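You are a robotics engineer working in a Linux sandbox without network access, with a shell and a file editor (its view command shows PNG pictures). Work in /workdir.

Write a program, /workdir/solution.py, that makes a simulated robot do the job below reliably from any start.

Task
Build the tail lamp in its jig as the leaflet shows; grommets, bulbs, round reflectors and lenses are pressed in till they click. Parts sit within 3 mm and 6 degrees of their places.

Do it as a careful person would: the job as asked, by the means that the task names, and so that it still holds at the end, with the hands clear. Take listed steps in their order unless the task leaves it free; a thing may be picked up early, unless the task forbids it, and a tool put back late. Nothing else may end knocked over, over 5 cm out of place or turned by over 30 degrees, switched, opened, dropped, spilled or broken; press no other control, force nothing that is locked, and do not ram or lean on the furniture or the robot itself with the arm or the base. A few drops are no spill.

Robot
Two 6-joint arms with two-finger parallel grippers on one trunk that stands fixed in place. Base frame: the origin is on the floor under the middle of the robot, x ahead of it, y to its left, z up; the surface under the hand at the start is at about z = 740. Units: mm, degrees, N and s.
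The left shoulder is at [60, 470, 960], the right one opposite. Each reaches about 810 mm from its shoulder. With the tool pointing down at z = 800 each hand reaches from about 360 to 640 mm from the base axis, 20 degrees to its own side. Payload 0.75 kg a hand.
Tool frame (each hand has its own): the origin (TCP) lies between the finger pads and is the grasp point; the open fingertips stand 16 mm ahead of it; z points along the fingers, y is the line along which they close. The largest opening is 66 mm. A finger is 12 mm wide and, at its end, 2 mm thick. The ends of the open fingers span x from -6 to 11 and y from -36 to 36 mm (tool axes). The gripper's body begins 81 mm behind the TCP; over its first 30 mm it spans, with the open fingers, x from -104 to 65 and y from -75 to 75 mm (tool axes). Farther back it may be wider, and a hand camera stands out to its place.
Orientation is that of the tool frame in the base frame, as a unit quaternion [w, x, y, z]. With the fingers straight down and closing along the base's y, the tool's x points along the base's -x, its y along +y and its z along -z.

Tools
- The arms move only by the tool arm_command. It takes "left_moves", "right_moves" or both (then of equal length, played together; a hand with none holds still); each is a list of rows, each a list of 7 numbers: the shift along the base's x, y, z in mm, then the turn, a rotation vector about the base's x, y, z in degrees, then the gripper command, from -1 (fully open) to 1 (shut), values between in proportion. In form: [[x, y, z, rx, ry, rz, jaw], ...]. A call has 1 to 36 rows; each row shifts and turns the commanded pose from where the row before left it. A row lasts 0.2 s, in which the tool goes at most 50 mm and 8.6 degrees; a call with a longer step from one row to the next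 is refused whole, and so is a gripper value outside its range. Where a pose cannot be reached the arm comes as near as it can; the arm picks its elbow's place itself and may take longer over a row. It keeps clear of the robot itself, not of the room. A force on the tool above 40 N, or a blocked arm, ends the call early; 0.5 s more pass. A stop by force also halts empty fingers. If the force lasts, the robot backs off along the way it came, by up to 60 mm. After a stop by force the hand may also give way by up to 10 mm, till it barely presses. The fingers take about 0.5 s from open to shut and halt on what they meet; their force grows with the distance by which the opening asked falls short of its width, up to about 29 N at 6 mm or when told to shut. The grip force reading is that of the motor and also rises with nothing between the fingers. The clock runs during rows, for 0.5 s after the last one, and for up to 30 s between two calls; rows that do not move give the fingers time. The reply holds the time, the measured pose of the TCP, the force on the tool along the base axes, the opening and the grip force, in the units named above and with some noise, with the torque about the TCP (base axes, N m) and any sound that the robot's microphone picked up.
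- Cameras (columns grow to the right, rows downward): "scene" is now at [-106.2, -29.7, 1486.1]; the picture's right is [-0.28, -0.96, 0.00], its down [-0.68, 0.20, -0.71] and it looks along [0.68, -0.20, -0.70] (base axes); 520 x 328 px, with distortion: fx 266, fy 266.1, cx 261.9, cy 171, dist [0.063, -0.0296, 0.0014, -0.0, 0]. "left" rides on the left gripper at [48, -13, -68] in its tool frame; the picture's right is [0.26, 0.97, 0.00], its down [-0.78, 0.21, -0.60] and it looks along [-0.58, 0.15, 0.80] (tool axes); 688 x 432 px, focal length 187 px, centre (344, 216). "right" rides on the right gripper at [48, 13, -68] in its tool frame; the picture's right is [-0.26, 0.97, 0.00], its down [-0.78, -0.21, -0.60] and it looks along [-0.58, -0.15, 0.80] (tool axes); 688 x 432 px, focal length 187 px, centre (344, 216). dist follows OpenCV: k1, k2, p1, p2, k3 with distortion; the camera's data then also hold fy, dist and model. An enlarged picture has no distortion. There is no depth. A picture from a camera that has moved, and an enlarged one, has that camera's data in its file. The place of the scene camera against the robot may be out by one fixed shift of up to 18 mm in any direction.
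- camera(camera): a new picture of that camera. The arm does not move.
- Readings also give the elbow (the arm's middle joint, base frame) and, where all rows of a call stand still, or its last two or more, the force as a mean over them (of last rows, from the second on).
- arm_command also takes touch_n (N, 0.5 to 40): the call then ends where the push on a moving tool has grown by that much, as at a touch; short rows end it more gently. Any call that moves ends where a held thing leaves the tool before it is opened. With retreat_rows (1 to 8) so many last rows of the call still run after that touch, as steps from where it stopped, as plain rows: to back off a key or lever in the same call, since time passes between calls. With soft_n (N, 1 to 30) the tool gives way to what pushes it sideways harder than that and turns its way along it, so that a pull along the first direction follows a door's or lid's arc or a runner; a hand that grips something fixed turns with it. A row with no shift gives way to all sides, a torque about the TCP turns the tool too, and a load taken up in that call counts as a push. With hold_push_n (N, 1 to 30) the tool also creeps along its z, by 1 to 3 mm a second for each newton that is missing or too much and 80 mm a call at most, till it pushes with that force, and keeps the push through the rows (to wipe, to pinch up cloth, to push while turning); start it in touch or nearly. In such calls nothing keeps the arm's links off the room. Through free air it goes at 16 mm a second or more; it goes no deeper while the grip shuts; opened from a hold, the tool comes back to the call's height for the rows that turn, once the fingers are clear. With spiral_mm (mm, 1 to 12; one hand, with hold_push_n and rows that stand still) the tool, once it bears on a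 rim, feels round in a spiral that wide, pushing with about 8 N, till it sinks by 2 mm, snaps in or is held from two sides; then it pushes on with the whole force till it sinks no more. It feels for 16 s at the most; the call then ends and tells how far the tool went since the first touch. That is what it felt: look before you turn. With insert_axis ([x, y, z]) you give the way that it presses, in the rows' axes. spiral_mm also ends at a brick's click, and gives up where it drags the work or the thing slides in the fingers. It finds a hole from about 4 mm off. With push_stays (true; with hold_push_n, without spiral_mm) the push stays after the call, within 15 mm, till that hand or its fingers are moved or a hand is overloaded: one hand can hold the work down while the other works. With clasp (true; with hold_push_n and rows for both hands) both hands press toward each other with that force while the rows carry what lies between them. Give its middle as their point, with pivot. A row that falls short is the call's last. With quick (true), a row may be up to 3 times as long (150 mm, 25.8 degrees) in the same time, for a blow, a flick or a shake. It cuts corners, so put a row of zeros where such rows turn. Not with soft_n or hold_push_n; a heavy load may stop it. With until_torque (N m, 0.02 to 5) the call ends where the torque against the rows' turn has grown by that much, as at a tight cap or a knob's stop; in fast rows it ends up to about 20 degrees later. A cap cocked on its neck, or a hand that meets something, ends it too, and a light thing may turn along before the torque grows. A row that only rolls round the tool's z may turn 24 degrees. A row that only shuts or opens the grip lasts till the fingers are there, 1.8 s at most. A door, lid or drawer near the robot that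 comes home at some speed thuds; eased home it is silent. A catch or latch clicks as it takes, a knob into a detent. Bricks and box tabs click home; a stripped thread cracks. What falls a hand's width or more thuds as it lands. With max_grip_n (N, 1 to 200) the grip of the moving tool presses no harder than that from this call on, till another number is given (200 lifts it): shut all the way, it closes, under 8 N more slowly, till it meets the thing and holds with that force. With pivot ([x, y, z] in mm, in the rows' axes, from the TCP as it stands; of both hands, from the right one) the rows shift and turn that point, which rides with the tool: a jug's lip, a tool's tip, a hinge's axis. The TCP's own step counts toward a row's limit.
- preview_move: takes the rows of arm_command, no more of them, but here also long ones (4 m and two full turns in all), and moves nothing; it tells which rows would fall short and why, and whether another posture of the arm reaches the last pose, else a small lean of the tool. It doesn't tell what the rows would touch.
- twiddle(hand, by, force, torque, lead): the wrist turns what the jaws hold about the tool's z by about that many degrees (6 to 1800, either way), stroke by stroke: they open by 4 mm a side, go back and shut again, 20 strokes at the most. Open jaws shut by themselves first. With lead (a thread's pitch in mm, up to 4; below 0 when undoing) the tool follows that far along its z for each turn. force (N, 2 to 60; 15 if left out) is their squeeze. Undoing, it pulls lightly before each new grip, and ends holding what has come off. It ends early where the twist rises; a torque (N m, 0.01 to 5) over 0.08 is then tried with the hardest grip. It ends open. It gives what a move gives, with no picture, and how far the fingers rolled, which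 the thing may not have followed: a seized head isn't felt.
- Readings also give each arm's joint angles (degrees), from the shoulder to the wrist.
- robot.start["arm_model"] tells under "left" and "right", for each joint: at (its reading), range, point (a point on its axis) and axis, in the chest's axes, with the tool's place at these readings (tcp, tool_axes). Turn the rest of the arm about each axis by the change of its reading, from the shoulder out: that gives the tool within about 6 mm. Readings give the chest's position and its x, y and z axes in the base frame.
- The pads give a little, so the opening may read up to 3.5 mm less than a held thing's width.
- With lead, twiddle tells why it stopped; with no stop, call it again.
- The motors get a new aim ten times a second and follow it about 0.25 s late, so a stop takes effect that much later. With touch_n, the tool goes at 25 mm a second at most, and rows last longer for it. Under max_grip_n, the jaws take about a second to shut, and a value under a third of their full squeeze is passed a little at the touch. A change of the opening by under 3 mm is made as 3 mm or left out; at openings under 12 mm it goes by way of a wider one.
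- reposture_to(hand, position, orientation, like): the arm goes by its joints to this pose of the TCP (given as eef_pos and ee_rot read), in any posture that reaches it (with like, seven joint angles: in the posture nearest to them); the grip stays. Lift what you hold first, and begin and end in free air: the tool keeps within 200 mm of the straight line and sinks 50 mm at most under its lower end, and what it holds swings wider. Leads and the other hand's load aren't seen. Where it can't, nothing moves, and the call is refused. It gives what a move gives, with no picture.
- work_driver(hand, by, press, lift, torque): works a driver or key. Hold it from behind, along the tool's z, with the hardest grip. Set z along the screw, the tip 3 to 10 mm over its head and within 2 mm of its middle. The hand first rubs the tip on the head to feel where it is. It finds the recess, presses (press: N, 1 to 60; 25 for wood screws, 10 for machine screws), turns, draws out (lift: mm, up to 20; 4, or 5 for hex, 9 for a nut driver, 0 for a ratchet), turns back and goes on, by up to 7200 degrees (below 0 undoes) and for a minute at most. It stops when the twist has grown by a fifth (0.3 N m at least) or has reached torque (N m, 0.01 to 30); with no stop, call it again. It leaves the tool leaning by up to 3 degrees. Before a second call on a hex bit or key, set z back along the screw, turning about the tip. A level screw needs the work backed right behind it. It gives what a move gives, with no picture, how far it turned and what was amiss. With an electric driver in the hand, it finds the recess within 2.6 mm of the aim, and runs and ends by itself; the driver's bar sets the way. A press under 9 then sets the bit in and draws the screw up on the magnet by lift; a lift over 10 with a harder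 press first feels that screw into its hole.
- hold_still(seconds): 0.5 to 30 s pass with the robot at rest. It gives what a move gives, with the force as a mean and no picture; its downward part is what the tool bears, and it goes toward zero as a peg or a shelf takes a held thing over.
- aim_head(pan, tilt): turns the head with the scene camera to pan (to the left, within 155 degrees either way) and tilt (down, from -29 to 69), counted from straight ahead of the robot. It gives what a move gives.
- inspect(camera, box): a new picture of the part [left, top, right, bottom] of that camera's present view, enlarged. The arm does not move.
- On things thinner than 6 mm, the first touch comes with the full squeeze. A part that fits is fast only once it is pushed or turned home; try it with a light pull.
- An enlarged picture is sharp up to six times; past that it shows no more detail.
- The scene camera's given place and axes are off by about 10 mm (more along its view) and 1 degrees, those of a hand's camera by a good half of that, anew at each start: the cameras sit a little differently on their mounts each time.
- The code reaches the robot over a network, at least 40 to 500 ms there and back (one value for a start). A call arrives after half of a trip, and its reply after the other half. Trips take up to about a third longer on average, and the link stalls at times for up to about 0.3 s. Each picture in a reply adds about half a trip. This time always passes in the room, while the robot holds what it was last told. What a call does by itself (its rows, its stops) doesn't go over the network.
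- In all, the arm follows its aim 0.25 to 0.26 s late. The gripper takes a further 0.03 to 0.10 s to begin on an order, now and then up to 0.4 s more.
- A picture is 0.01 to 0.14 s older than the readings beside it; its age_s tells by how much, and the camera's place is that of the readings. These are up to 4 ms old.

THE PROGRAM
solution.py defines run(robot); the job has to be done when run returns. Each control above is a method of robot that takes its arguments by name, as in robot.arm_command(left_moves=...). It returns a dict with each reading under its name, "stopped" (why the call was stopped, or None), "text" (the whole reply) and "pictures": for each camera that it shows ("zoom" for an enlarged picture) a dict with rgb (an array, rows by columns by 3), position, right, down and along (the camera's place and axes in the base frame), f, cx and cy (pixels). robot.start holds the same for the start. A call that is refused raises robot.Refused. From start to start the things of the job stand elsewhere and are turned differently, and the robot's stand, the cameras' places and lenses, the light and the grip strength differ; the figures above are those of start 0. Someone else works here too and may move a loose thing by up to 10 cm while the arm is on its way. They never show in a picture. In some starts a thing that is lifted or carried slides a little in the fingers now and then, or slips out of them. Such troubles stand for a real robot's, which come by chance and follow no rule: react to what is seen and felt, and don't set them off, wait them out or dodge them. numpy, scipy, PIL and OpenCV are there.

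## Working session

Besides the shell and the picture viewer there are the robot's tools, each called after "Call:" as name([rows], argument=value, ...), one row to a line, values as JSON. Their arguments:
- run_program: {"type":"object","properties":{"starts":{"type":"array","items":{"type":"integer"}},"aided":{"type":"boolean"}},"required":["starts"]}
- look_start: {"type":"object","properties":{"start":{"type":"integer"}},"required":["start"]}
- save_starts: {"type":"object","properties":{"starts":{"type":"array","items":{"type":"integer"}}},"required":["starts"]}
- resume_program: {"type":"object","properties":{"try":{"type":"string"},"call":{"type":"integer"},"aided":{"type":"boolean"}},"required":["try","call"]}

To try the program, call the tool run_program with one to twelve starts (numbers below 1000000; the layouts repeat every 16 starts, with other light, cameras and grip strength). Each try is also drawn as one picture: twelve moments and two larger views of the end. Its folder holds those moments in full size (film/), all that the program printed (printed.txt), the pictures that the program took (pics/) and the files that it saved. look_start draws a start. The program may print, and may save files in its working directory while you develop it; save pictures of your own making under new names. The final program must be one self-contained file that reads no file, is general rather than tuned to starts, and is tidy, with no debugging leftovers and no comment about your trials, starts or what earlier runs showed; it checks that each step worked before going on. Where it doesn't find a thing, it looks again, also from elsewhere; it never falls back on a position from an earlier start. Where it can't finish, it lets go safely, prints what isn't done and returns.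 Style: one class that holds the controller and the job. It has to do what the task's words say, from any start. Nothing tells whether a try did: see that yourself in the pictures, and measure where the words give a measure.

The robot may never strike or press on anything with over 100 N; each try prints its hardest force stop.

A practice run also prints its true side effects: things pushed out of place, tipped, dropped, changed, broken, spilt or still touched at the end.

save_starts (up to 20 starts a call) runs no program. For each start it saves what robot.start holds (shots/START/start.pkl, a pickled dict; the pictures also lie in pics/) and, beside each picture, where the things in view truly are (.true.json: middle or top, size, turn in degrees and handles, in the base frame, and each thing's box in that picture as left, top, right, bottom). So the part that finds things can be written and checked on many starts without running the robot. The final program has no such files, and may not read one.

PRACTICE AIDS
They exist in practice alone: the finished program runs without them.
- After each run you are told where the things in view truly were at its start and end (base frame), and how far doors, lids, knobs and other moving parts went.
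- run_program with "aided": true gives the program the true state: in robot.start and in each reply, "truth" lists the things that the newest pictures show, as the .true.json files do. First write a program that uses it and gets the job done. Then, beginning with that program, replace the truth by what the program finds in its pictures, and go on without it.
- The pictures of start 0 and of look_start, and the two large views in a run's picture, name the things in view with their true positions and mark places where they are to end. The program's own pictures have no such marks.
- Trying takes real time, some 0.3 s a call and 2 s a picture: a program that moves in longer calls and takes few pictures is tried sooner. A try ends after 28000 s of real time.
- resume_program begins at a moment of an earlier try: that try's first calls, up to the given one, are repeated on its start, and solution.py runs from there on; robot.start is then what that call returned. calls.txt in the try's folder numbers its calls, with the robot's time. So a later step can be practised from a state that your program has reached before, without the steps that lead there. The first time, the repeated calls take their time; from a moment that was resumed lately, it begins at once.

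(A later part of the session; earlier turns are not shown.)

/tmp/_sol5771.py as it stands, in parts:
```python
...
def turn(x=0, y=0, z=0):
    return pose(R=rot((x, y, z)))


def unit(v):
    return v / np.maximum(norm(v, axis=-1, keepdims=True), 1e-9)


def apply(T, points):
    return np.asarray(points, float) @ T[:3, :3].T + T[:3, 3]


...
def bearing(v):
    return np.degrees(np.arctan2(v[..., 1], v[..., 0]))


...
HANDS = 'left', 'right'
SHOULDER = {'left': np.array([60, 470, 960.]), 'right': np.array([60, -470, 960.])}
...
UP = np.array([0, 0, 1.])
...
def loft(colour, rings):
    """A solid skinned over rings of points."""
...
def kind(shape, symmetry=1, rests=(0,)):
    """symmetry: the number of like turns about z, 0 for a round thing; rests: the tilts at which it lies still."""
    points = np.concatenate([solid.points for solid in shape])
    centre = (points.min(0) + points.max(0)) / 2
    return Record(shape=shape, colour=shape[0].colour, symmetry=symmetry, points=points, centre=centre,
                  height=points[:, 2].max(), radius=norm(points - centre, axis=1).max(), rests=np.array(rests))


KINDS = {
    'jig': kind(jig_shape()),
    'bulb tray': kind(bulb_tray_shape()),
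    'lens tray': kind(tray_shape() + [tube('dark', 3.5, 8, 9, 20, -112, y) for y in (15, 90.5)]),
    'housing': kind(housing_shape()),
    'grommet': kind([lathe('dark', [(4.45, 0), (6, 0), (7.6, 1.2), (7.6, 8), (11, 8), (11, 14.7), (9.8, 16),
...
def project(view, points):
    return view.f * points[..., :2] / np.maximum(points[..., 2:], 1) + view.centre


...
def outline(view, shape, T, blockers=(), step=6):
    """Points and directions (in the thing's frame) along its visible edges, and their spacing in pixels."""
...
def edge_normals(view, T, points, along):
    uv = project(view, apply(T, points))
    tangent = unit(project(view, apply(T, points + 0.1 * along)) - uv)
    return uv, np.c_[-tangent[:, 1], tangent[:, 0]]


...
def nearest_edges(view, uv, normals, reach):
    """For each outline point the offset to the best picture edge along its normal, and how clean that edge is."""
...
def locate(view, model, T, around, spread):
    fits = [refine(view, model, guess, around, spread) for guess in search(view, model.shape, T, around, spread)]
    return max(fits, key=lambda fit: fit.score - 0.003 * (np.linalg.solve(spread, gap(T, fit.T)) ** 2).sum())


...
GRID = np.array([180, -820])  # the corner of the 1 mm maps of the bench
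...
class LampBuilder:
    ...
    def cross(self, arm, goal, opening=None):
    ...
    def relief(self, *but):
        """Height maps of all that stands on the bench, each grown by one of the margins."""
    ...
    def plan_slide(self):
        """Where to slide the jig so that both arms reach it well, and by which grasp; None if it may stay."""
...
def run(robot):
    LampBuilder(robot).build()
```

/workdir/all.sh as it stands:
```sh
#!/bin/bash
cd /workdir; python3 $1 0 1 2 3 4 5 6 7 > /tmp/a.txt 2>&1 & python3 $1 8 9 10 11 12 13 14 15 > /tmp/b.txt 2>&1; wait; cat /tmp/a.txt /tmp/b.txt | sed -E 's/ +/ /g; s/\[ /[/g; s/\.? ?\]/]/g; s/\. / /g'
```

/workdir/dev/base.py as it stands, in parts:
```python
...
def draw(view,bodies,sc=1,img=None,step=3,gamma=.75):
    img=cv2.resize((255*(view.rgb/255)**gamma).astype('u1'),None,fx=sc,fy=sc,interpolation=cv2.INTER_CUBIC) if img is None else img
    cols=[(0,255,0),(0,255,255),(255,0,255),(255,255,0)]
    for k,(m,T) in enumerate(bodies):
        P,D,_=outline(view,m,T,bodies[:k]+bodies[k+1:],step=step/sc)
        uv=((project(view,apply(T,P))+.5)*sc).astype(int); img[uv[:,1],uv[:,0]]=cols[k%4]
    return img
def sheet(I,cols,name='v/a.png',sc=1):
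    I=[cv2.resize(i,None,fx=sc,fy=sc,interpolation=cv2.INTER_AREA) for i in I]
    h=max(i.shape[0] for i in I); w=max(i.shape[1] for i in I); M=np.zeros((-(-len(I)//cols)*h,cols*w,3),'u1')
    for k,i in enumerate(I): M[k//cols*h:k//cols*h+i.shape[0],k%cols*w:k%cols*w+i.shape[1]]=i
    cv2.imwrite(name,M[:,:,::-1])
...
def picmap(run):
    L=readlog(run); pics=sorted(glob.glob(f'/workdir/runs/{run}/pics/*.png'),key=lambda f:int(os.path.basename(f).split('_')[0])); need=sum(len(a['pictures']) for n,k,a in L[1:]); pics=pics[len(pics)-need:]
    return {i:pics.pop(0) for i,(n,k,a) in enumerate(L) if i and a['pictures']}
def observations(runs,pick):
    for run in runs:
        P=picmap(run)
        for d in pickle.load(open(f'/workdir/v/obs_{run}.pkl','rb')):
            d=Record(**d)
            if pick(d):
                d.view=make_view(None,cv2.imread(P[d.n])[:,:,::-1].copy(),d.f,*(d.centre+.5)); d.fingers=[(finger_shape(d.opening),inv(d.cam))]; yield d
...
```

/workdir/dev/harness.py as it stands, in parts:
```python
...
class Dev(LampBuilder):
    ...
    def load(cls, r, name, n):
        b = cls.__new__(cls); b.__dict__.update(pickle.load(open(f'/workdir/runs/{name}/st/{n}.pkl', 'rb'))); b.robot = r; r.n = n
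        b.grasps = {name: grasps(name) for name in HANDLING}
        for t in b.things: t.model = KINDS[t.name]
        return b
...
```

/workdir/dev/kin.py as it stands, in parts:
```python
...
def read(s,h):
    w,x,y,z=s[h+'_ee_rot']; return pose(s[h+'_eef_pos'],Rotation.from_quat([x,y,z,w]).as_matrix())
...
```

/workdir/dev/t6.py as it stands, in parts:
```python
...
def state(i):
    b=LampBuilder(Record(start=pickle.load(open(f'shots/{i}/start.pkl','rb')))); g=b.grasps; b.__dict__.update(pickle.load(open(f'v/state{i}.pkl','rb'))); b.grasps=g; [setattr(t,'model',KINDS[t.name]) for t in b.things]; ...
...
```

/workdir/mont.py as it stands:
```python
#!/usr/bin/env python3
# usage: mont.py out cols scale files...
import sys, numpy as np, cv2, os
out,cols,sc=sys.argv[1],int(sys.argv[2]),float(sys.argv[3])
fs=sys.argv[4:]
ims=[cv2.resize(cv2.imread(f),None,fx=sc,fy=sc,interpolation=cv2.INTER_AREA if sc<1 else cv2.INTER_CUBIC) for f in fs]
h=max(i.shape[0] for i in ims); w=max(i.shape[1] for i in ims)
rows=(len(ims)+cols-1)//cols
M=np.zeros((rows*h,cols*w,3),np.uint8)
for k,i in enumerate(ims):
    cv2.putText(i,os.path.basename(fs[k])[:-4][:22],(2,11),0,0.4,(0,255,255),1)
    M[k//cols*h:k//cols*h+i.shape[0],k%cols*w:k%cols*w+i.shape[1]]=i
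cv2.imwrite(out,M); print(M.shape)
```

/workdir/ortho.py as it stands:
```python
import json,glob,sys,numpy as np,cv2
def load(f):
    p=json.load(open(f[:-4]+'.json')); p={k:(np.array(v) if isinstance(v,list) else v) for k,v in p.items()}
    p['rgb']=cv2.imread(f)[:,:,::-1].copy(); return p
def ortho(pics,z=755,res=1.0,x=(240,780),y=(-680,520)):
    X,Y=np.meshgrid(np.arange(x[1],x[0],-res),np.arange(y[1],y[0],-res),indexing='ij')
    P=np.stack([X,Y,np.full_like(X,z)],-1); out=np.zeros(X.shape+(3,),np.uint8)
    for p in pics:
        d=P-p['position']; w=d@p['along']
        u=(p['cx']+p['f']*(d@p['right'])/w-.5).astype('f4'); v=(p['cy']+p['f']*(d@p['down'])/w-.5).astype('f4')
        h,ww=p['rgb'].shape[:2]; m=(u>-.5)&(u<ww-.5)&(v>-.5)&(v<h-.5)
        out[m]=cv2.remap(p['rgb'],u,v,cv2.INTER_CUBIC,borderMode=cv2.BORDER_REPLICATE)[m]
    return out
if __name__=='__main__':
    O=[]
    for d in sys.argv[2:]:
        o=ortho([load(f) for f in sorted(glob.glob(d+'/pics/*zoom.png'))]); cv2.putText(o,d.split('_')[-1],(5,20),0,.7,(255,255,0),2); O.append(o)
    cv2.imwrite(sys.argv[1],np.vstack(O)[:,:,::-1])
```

View /tmp/m.png

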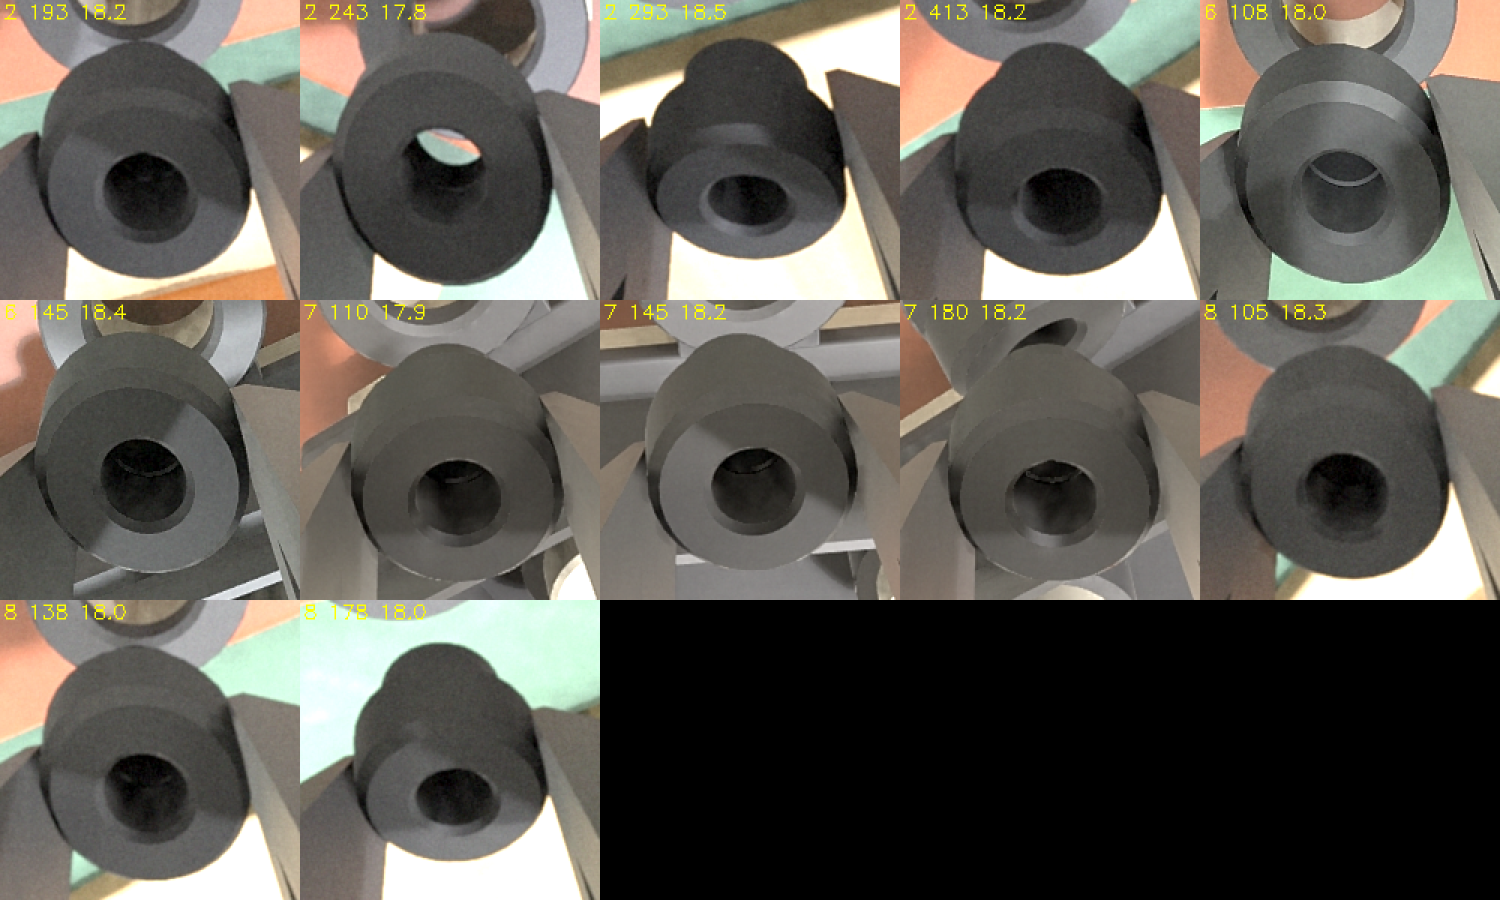

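```bash
cd /workdir && cat > /tmp/a.py <<'E'
exec(open('dev/base.py').read())
D=list(observations(['023_start2','023_start6','023_start7','023_start8'],lambda d:d.name=='grommet' and d.held and np.sqrt(np.linalg.eigvalsh(d.C[3:5,3:5]).min())>1.5 and d.n!=293))
G=KINDS['grommet']
def sq(d,sx,sy):
    y=unit((inv(d.T)@inv(d.cam))[:3,1]*(1,1,0)); x=np.cross(y,UP)
    M=np.eye(3)+(sx-1)*np.outer(x,x)+(sy-1)*np.outer(y,y)
    return kind([loft('dark',G.points.reshape(-1,32,3)@M)],0)
for sx,sy in [(1,1),(1,.93),(1,.88),(1.03,.93),(1.03,.9),(1.03,.87),(1.06,.93),(1.06,.9),(1.06,.87),(1.1,.9),(.97,.9)]:
    S=[];E=[]
    for d in D:
        sp=np.linalg.cholesky(2*d.C+np.diag([9]*3+[9]*3)); f=locate(d.view,sq(d,sx,sy),d.T,lambda _:d.fingers,sp); S.append(f.score); c=[0,0,13]
        E.append(np.r_[apply(d.cam@f.T,c)-apply(d.cam@d.T,c),apply(d.cam@f.T,c)[1]])
    print(sx,sy,'score %.2f'%np.mean(S),np.mean(E,0),np.std(E,0))
E
python3 /tmp/a.py
```

```text
1 1 score 0.43 [-2.85 -0.26  2.98 -0.7 ] [1.59 1.13 2.13 0.44]
1 0.93 score 0.53 [-1.96 -0.11  1.41 -0.56] [1.03 1.25 0.93 0.23]
1 0.88 score 0.68 [-0.48  0.26 -1.16 -0.18] [0.46 1.32 0.53 0.05]
1.03 0.93 score 0.58 [-2.36 -0.28  2.22 -0.72] [0.84 1.29 0.83 0.17]
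1.03 0.9 score 0.66 [-1.42 -0.01  0.59 -0.45] [0.47 1.33 0.56 0.11]
1.03 0.87 score 0.64 [-0.53  0.22 -1.05 -0.22] [0.51 1.3  0.63 0.08]
1.06 0.93 score 0.63 [-2.6  -0.34  2.74 -0.78] [0.66 1.3  0.67 0.19]
1.06 0.9 score 0.66 [-1.87 -0.13  1.41 -0.57] [0.47 1.33 0.58 0.15]
1.06 0.87 score 0.60 [-0.54  0.18 -0.91 -0.26] [0.67 1.33 0.93 0.13]
1.1 0.9 score 0.60 [-2.03 -0.23  1.79 -0.67] [0.62 1.29 0.83 0.17]
0.97 0.9 score 0.55 [-0.79  0.22 -0.72 -0.22] [0.82 1.23 0.86 0.19]
```

```bash
cd /workdir && cat > /tmp/a.py <<'E'
exec(open('dev/base.py').read())
seen={}
def pick(d):
    if 'bulb' not in d.name: return False
    if d.held:
        k=(d.run,d.n//40); seen[k]=seen.get(k,0)+1; return seen[k]<=1
    return True
I=[]
def spins(view,model,T,blockers):
    out=[]
    for a in range(0,180,3):
        U=T@turn(z=a); P,A,sp=outline(view,model.shape[2:],U,[*blockers,(model.shape,U)],2)
        if len(P)<5: out.append(0); continue
        uv,N=edge_normals(view,U,P,A); off,good=nearest_edges(view,uv,N,4); s=max(1.,.22*view.f/T[2,3])
        out.append((good/(1+(off/s)**2)).sum()/(len(P)+10))
    return np.array(out)
for d in observations(['023_start2','023_start8'],pick):
    M=KINDS[d.name]; W=inv(d.eye)@d.post; t=min([t for t in d.truth if t['name']==d.name],key=lambda t:norm(apply(W,M.centre)-t['centre']))
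    S=spins(d.view,M,d.post,d.fingers); S=(S*2+np.roll(S,1)+np.roll(S,-1))/4; a=3*S.argmax(); e=(bearing(W[:,0])+a-t['yaw']+90)%180-90
    far=abs((np.arange(60)*3-a+90)%180-90)>15
    im=draw(d.view,[(M.shape,d.post@turn(z=a))],step=5); u,v=project(d.view,apply(d.post,[0,0,8])).astype(int); r=int(14*d.f/d.post[2,3]); im=cv2.resize(im[v-r:v+r,u-r:u+r],(190,190),interpolation=cv2.INTER_CUBIC)
    cv2.putText(im,'%s %d e%d %.2f/%.2f'%(d.run[-1],d.n,e,S.max(),S[far].max()),(2,12),0,.45,(255,255,0)); I.append(im)
sheet(I,8,'/tmp/m.png')
E
python3 /tmp/a.py
```

```text
Traceback (most recent call last):
  File "/tmp/a.py", line 18, in <module>
    M=KINDS[d.name]; W=inv(d.eye)@d.post; t=min([t for t in d.truth if t['name']==d.name],key=lambda t:norm(apply(W,M.centre)-t['centre']))
                                            ~~~^^^^^^^^^^^^^^^^^^^^^^^^^^^^^^^^^^^^^^^^^^^^^^^^^^^^^^^^^^^^^^^^^^^^^^^^^^^^^^^^^^^^^^^^^^^^
ValueError: min() iterable argument is empty
```

View /tmp/m.png

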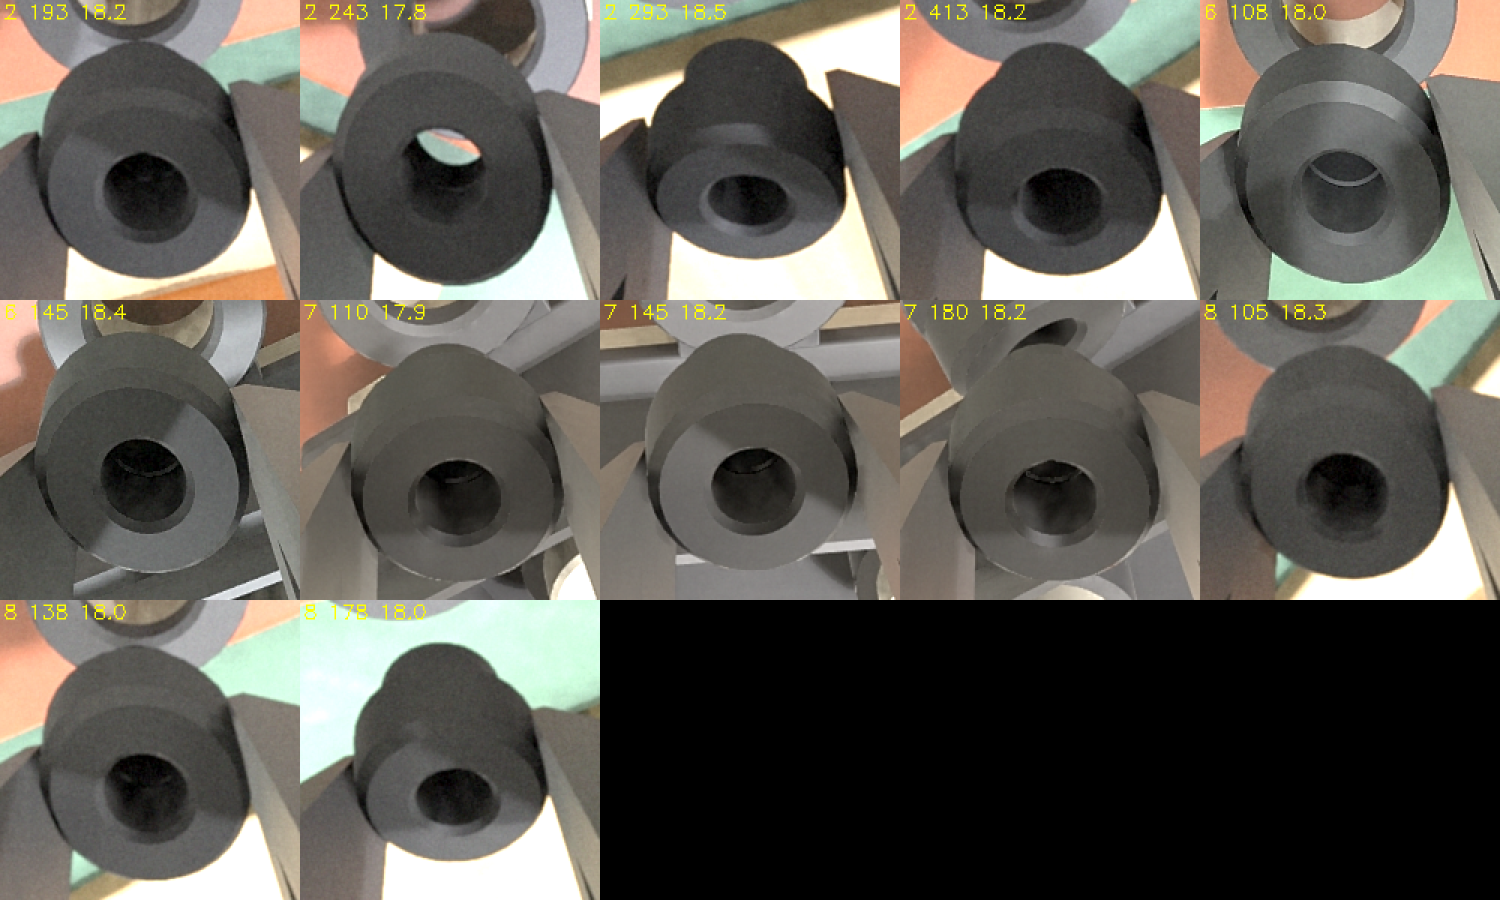

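```bash
cd /workdir && rm /tmp/m.png; sed -i "s/    if 'bulb' not in d.name: return False/    if 'bulb' not in d.name or not any(t['name']==d.name for t in d.truth): return False/" /tmp/a.py && python3 /tmp/a.py && cp /tmp/a.py dev/t22.py
```

```text
(no output)
```

View /tmp/m.png

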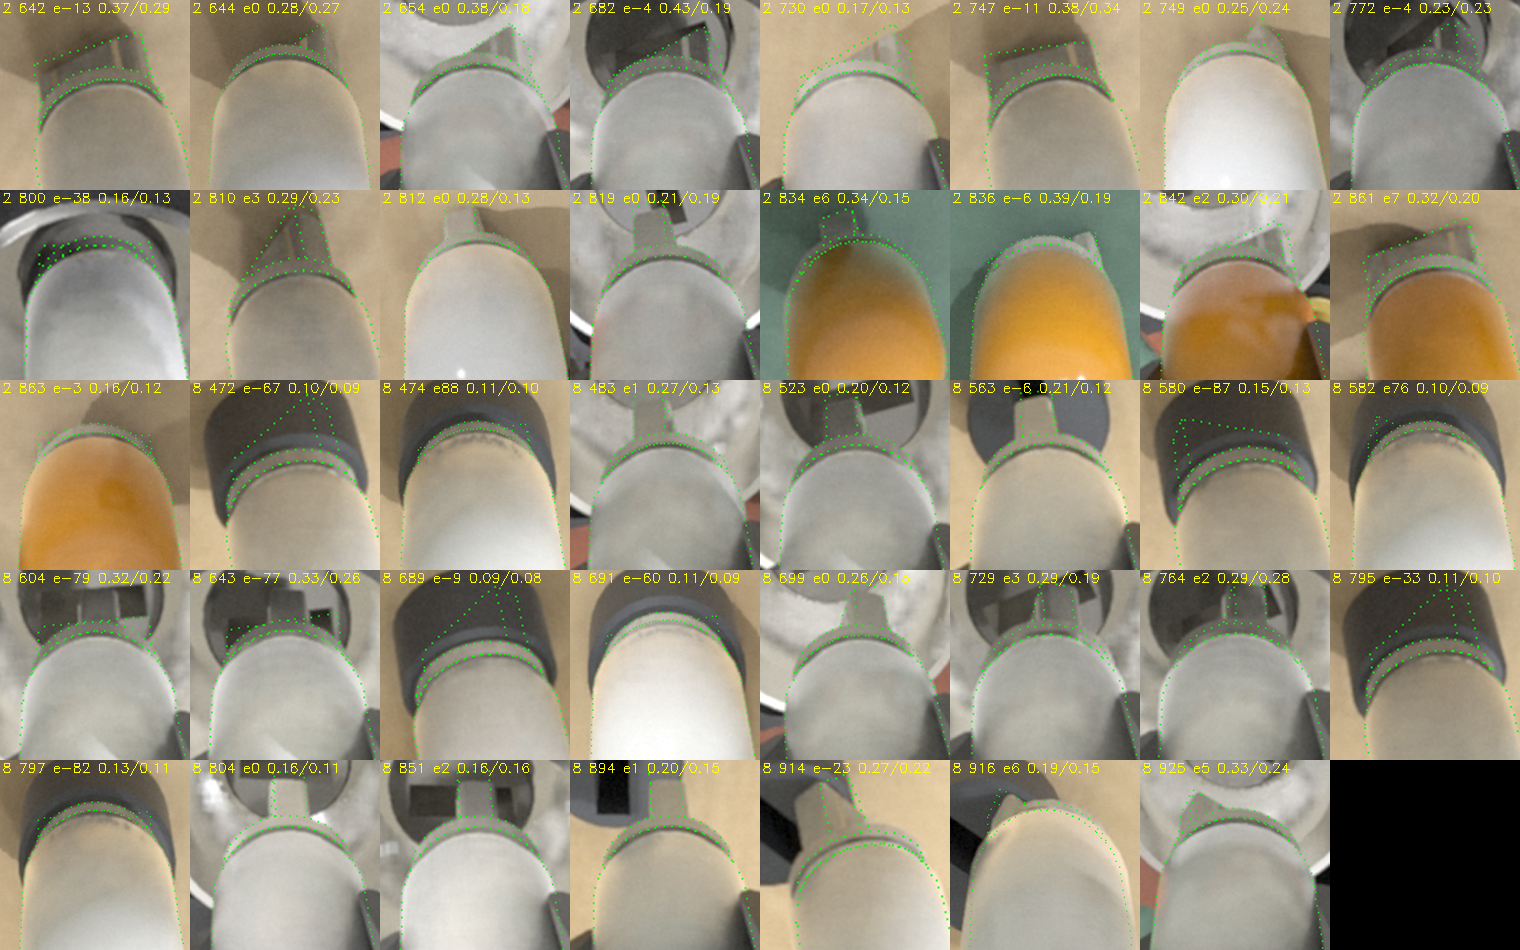

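```bash
cd /workdir && cat dev/ed.py; time ./all.sh dev/t4.py | cut -c1-200; ./all.sh dev/t6.py | cut -c1-200
```

```text
def sub(f,*pairs):
    f='/workdir/src/'+f+'.py' if '/' not in f else f; s=open(f).read()
    for a,b in zip(pairs[::2],pairs[1::2]):
        assert s.count(a)==1,(s.count(a),a); s=s.replace(a,b)
    open(f,'w').write(s)
def redef(f,text,name=None):
    """replace function(s) by name"""
    import re
    f='/workdir/src/'+f+'.py'; s=open(f).read(); text=text.strip('\n')
    ind=re.match(r' *',text).group(); name=name or re.search(r"def (\w+)",text).group(1)
    m=re.search(r'^(%s@staticmethod\n)?%sdef %s\(.*\n(?:(?:%s .*)?\n)*'%(ind,ind,name,ind),s,re.M); assert m,name
    tail=len(m.group())-len(m.group().rstrip('\n'))
    open(f,'w').write(s[:m.start()]+text+'\n'*tail+s[m.end():])
0 32s missing [] low ['red lens 0.57 0.52'] 
 amber bulb[316.0, -500.0] d[-2 0 -0] tilt 2/0 dy -12 sc 0.57 
 white bulb[345.0, -408.0] d[-2 0 0] tilt 1/0 dy -9 sc 0.59
1 34s missing [] low ['lens tray 0.56 0.52', 'bowl 0.47 0.53', 'amber bulb 0.45 0.48', 'amber bulb 0.46 0.47'] 
 bowl[720.0, -263.0] d[9 -114 1] tilt 65/21 dy 0 sc 0.47 
 amber bulb[421.0, -446.0] d[2 2 -0] tilt 0/0 dy -25 sc 0.45 
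 amber bulb[633.0, -435.0] d[22 -9 -11] tilt 87/0 dy -77 sc 0.46
2 28s missing [] low [] 
 white bulb[451.0, -356.0] d[-0 -1 -0] tilt 1/0 dy 10 sc 0.60
3 33s missing [] low [] 
 white bulb[452.0, -335.0] d[1 -1 0] tilt 1/0 dy -10 sc 0.54
4 28s missing [] low ['lens tray 0.55 0.50', 'bowl 0.60 0.47', 'bowl 0.43 0.41', 'amber bulb 0.47 0.55', 'amber bulb 0.39 0.50'] 
 bowl[706.0, -182.0] d[24 -1 2] tilt 73/22 dy 0 sc 0.43 
 bowl[720.0, -313.0] d[-67 -53 5] tilt 0/21 dy 0 sc 0.67 
 white bulb[407.0, -379.0] d[-1 0 0] tilt 2/0 dy 8 sc 0.68 
 amber bulb[550.0, -446.0] d[-2 0 0] tilt 1/0 dy -15 sc 0.39
5 39s missing ['grommet'] low ['bowl 0.56 0.53', 'white bulb 0.36 0.30', 'amber bulb 0.43 0.52'] 
 amber bulb[514.0, -202.0] d[-3 -1 0] tilt 1/0 dy -43 sc 0.43 
 white bulb[632.0, -316.0] d[-173 -61 20] tilt 0/90 dy 0 sc 0.54 
 white bulb[460.0, -377.0] d[-1 0 0] tilt 0/0 dy 19 sc 0.54
6 33s missing [] low ['lens tray 0.58 0.53', 'amber bulb 0.55 0.51'] 
 amber bulb[446.0, -219.0] d[14 -6 -11] tilt 86/0 dy 2 sc 0.55
7 22s missing [] low ['lens tray 0.57 0.51'] 
 amber bulb[383.0, -203.0] d[1 -2 0] tilt 2/0 dy 16 sc 0.45 
 white bulb[486.0, -313.0] d[2 0 0] tilt 7/0 dy 32 sc 0.71 
 white bulb[373.0, -281.0] d[1 -1 0] tilt 2/0 dy -36 sc 0.66
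8 31s missing ['white bulb'] low ['lens tray 0.60 0.54'] 
 amber bulb[382.0, -308.0] d[1 -0 0] tilt 1/0 dy 31 sc 0.43 
 white bulb[349.0, -407.0] d[82 -60 0] tilt 0/0 dy -40 sc 0.81 
 white bulb[430.0, -466.0] d[1 -1 -2] tilt 0/0 dy -13 sc 0.81
9 27s missing [] low [] 
 white bulb[612.0, -336.0] d[-15 4 10] tilt 1/0 dy -11 sc 0.61 
 white bulb[349.0, -329.0] d[-3 1 0] tilt 1/0 dy -35 sc 0.66 
 amber bulb[494.0, -563.0] d[-5 -1 0] tilt 1/0 dy 18 sc 0.60
10 42s missing [] low ['lens tray 0.49 0.50', 'amber bulb 0.37 0.49'] 
 white bulb[612.0, -282.0] d[-7 4 9] tilt 0/0 dy -15 sc 0.57
11 33s missing [] low ['lens tray 0.51 0.53', 'bowl 0.45 0.48', 'amber bulb 0.39 0.54'] 
 amber bulb[523.0, -230.0] d[-3 -1 0] tilt 1/0 dy -13 sc 0.39 
 white bulb[634.0, -283.0] d[-1 -0 0] tilt 0/0 dy -29 sc 0.56 
 white bulb[611.0, -362.0] d[-2 -0 0] tilt 1/0 dy 29 sc 0.53 
 amber bulb[652.0, -514.0] d[-2 -1 0] tilt 0/0 dy -8 sc 0.56
12 24s missing [] low ['lens tray 0.53 0.53'] 
 white bulb[312.0, -366.0] d[0 -0 1] tilt 2/0 dy -60 sc 0.68 
 amber bulb[501.0, -518.0] d[0 1 1] tilt 2/0 dy 13 sc 0.59
13 35s missing ['grommet'] low [] 
 collar[385.0, -480.0] d[-9 8 9] tilt 0/0 dy 0 sc 0.58 
 white bulb[445.0, -347.0] d[-2 1 0] tilt 0/0 dy 13 sc 0.54 
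 amber bulb[498.0, -448.0] d[16 -14 -11] tilt 87/0 dy 21 sc 0.55
14 34s missing [] low ['amber bulb 0.38 0.47'] 
 amber bulb[443.0, -297.0] d[0 -1 0] tilt 1/0 dy -35 sc 0.38 
 white bulb[664.0, -434.0] d[-10 6 10] tilt 2/0 dy 56 sc 0.52 
 white bulb[500.0, -351.0] d[1 -1 0] tilt 1/0 dy 24 sc 0.60 
 amber bulb[555.0, -615.0] d[1 -0 0] tilt 0/0 dy -8 sc 0.64
15 35s missing [] low ['lens tray 0.58 0.53', 'collar 0.35 0.36', 'white bulb 0.46 0.54'] 
 collar[617.0, -483.0] d[-12 6 10] tilt 70/71 dy 0 sc 0.35 
 amber bulb[333.0, -283.0] d[-1 2 0] tilt 1/0 dy 19 sc 0.48 
 white bulb[583.0, -343.0] d[-2 -0 -0] tilt 0/0 dy 26 sc 0.47
0 JIG [411 -81] y178 
 housing at [522 168 764] lean 0: take [0 inf] free [0 inf] | seat [0 0] [inf 0] free [inf 0] | places 0 => L-180/inf 
 collar at [623 -504 750] lean 107: take [inf 0.9] free [inf 0] | seat [92 48] [0.7 0.2] free [0.5 0] | places 65 => R-104*71/8.6
1 JIG [471 -30] y-89 
 grommet at [512 -408 757] lean 0: take [inf 0.2] free [inf 0] | seat [-92 48] [1.1 inf] free [0.1 1.8] | places 5 => L-180/inf 
 collar at [549 -266 761] lean 0: take [inf 0] free [inf 0] | seat [-92 48] [0.3 4.4] free [0.1 1.6] | places 65 => R45/5.0 
 bowl at [729 -377 758] lean 65: take [inf 0.5] free [inf 0.5] | seat [-92 0] [0.9 1.7] free [0 0.8] | places 65 => R97*66/8.6 
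 bowl at [767 120 763] lean 140: take [inf inf] free [inf inf] | seat [-27 0] [0.9 0.5] free [0.3 0.3] | places 65 => L-180/inf 
 amber bulb at [655 -444 759] lean 87: take [inf 0.3] free [inf 0] | seat [-92 0] [0.9 1.4] free [0 0.5] | places 90 => R52*0/8.0 
 amber lens at [437 189 767] lean 2: take [0 inf] free [0 inf] | seat [92 0] [inf 0] free [inf 0] | places 30 => L-180/inf
2 JIG [411 -55] y0
3 JIG [471 -30] y-85 
 grommet at [297 -396 757] lean 0: take [inf 0] free [inf 0] | seat [-92 48] [1 inf] free [0.1 1.7] | places 5 => R-7*0/3.9 
 collar at [343 -251 761] lean 0: take [inf 0.2] free [inf 0] | seat [-92 48] [0.3 3.8] free [0.1 1.5] | places 65 => R0*0/4.2 
 white bulb at [514 -392 759] lean 85: take [inf 0] free [inf 0] | seat [-27 0] [1 1] free [0.1 0.1] | places 90 => R60*0/7.9 
 amber bulb at [354 -162 750] lean 91: take [inf 0.2] free [inf 0] | seat [-92 0] [0.9 1.3] free [0 0.4] | places 90 => R90*90/9.9 
 reflector at [336 469 749] lean 179: take [0.9 inf] free [0 inf] | seat [30 -58] [0.4 0] free [0.4 0] | places 120 => L135*90/11.8 
 amber lens at [416 188 767] lean 0: take [0 inf] free [0 inf] | seat [92 0] [inf 0] free [inf 0] | places 30 => L0*0/4.0
4 JIG [414 -11] y-34 
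 housing at [634 268 763] lean 0: take [inf inf] free [inf inf] | seat [0 0] [0.1 0.3] free [0.1 0.3] | places 0 => L-180/inf 
 grommet at [354 -219 748] lean 179: take [inf 0.9] free [inf 0] | seat [-92 48] [0.9 1.2] free [0 0.3] | places 5 => L-180/inf 
 collar at [398 -487 750] lean 105: take [inf 0.2] free [inf 0] | seat [-92 48] [0.2 0.5] free [0 0.3] | places 65 => R-89*71/10.5 
 bowl at [433 -58 770] lean 81: take [inf inf] free [0.3 0] | seat [-27 0] [0.5 0.2] free [0 0] | places 65 => L-180/inf 
 bowl at [730 -183 759] lean 73: take [inf inf] free [inf inf] | seat [27 0] [0.5 0.2] free [0.3 0] | places 65 => L-180/inf 
 reflector at [510 459 749] lean 179: take [0.9 inf] free [0 inf] | seat [30 -58] [1.1 0] free [0.4 0] | places 120 => L-135*90/11.1
5 JIG [401 9] y175 grommet? 
 bowl at [473 -494 758] lean 65: take [inf 0] free [inf 0] | seat [27 0] [0.2 0.3] free [0 0] | places 65 => R-44/4.1 
 white bulb at [780 457 751] lean 83: take [inf inf] free [inf inf] | seat [-27 0] [0.9 0.9] free [0 0] | places 90 => L-180/inf
6 JIG [351 -30] y-90 
 grommet at [258 -339 748] lean 179: take [inf 0.9] free [inf 0] | seat [-92 48] [0.9 1.9] free [0 0.3] | places 5 => L-180/inf 
 amber bulb at [460 -225 759] lean 86: take [inf 0] free [inf 0] | seat [-92 0] [0.9 0.9] free [0 0] | places 90 => R45/5.1
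7 JIG [404 -8] y166
8 JIG [390 -61] y3 white bulb?
9 JIG [390 -17] y-5 
 amber bulb at [303 -295 760] lean 91: take [inf 0] free [inf 0] | seat [92 0] [1.2 1] free [0.3 0.1] | places 90 => R60*0/8.7
10 JIG [407 1] y0 
 grommet at [365 -397 757] lean 0: take [inf 0] free [inf 0] | seat [92 48] [1 inf] free [0.1 1] | places 5 => R0*0/3.9 
 bowl at [552 -483 758] lean 64: take [inf 0] free [inf 0] | seat [-27 0] [0.2 0.2] free [0 0] | places 65 => R-44/4.0 
 amber bulb at [497 -500 750] lean 91: take [inf 0.3] free [inf 0.1] | seat [92 0] [1.1 1.1] free [0.2 0.2] | places 90 => L-180/inf
11 JIG [502 8] y174 
 housing at [672 287 765] lean 0: take [inf inf] free [inf inf] | seat [0 0] [0.8 2.4] free [0.8 2.4] | places 0 => L-180/inf 
 reflector at [504 464 749] lean 179: take [0.9 inf] free [0 inf] | seat [30 -58] [0 1.7] free [0 1] | places 120 => L-135*90/11.2 
 amber lens at [432 191 766] lean 1: take [0 inf] free [0 inf] | seat [-92 0] [inf inf] free [6.8 inf] | places 24 => L-180/inf
12 JIG [405 -18] y172 
 housing at [601 270 764] lean 0: take [0 inf] free [0 inf] | seat [0 0] [0.1 0] free [0.1 0] | places 0 => L-180/inf 
 collar at [282 -491 748] lean 70: take [inf 0] free [inf 0] | seat [92 48] [0.2 0.2] free [0 0] | places 65 => R-82*71/5.4 
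 bowl at [628 -341 759] lean 65: take [inf 0] free [inf 0] | seat [27 0] [0.4 0.2] free [0 0] | places 65 => R74*66/5.1
13 JIG [404 5] y176 grommet? 
 amber bulb at [369 -206 759] lean 87: take [inf 0.3] free [inf 0.1] | seat [92 0] [0.9 0.9] free [0 0] | places 72 => R-30/5.8 
 amber bulb at [514 -462 759] lean 87: take [inf 0] free [inf 0] | seat [-92 0] [1.1 1.1] free [0.2 0.2] | places 90 => R-44*0/6.3 
 reflector at [337 463 749] lean 179: take [0.9 inf] free [0 inf] | seat [30 -58] [0 0.2] free [0 0.2] | places 96 => L142*90/10.9
14 JIG [447 -55] y-2 
 reflector at [470 331 750] lean 0: take [0 inf] free [0 inf] | seat [30 -58] [inf 0] free [2.8 0] | places 120 => L15*25/4.1
15 JIG [416 -10] y0 
 grommet at [408 -405 757] lean 0: take [inf 0] free [inf 0] | seat [92 48] [1.2 inf] free [0.2 0.9] | places 5 => R15*0/3.9 
 collar at [605 -477 757] lean 70: take [inf 0] free [inf 0] | seat [92 48] [0.4 1.8] free [0.2 0.9] | places 65 => R90*71/6.1 
 white bulb at [544 -448 759] lean 90: take [inf 3] free [inf 0] | seat [27 0] [1 0.9] free [0.1 0] | places 90 => R-112*90/14.0 
 amber bulb at [505 -469 760] lean 92: take [inf 0.2] free [inf 0] | seat [92 0] [1.3 1.1] free [0.4 0.2] | places 90 => R60*0/9.8
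real	4m27.099s
user	8m36.786s
sys	0m1.194s
```

```bash
cd /workdir
cat > dev/maps.py <<'E'
__name__='x'; exec(open('dev/t6.py').read())
I=[]
for i in map(int,sys.argv[1:]):
    b=state(i); r=b.relief()[0]; im=cv2.applyColorMap(((r-735)*4).clip(0,255).astype('u1'),cv2.COLORMAP_TURBO)[:,:,::-1].copy(); im[(b.bench==0)&(r<741)]=60
    px=lambda p:tuple(int(x) for x in (np.array(p[:2])-GRID)[::-1])
    for h in HANDS:
        for R in (590,700): cv2.circle(im,px(SHOULDER[h]),R,(255,255,255),1)
    p=b.plan_slide()
    if p: cv2.polylines(im,[np.array([px(x) for x in apply(p.goal,b.jig.model.shape[0].points[4:8])])],True,(255,0,255),2)
    im=im[::-1,::-1].copy(); cv2.putText(im,str(i),(20,50),0,1.6,(255,255,255),3); I.append(im)
sheet(I,2,'/tmp/m.png',.5)
E
python3 dev/maps.py 0 1 4 11 12 14
```

```text
(no output)
```

View /tmp/m.png

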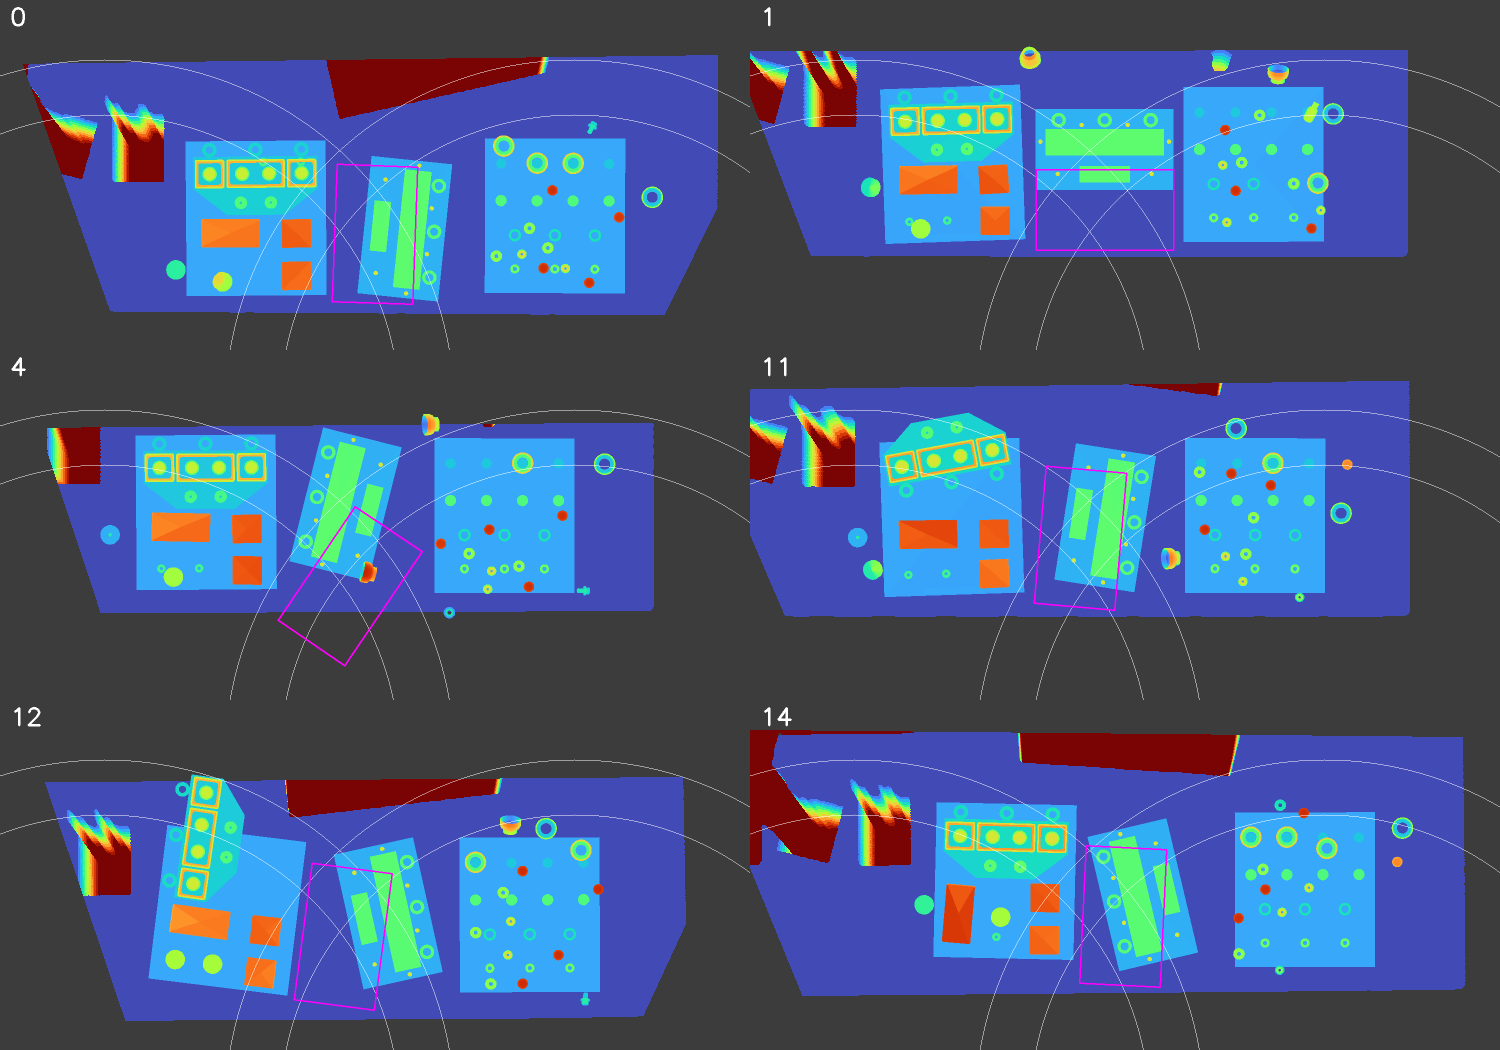

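```bash
cd /workdir && python3 - <<'E'
import pickle,glob
for i in (4,11,8,5):
    tr=pickle.load(open(glob.glob(f'runs/00[567]_start{i}')[0]+'/truth.pkl','rb')); print(i,[(t['name'][-4:],t['centre'],t['tilt']) for t in tr if ('bowl' in t['name'] and i in(4,11)) or ('white' in t['name'] and i in (5,8))])
E
./mont.py /tmp/m.png 3 0.75 runs/023_start6/o/0184_Rgrommet.jpg runs/023_start8/o/0943_Rwhitebulb.jpg runs/023_start8/o/0945_Rwhitebulb.jpg runs/023_start8/o/0966_Rwhitebulb.jpg runs/023_start8/o/1000_Rwhitebulb.jpg $(ls runs/023_start2/o/02[678]*_Rgrommet.jpg | head -1)
```

```text
4 [('bowl', [706.0, -182.0, 757.0], 22), ('bowl', [720.0, -313.0, 757.0], 21), ('bowl', [655.0, -366.0, 762.0], 0), ('bowl', [654.0, -530.0, 753.0], 0)]
11 [('bowl', [463.0, -164.0, 758.0], 66), ('bowl', [724.0, -292.0, 753.0], 0), ('bowl', [655.0, -366.0, 762.0], 0), ('bowl', [555.0, -502.0, 753.0], 0)]
8 [('bulb', [349.0, -407.0, 770.0], 0), ('bulb', [430.0, -466.0, 772.0], 0)]
5 [('bulb', [632.0, -316.0, 750.0], 90), ('bulb', [460.0, -377.0, 770.0], 0)]
(648, 1548, 3)
```

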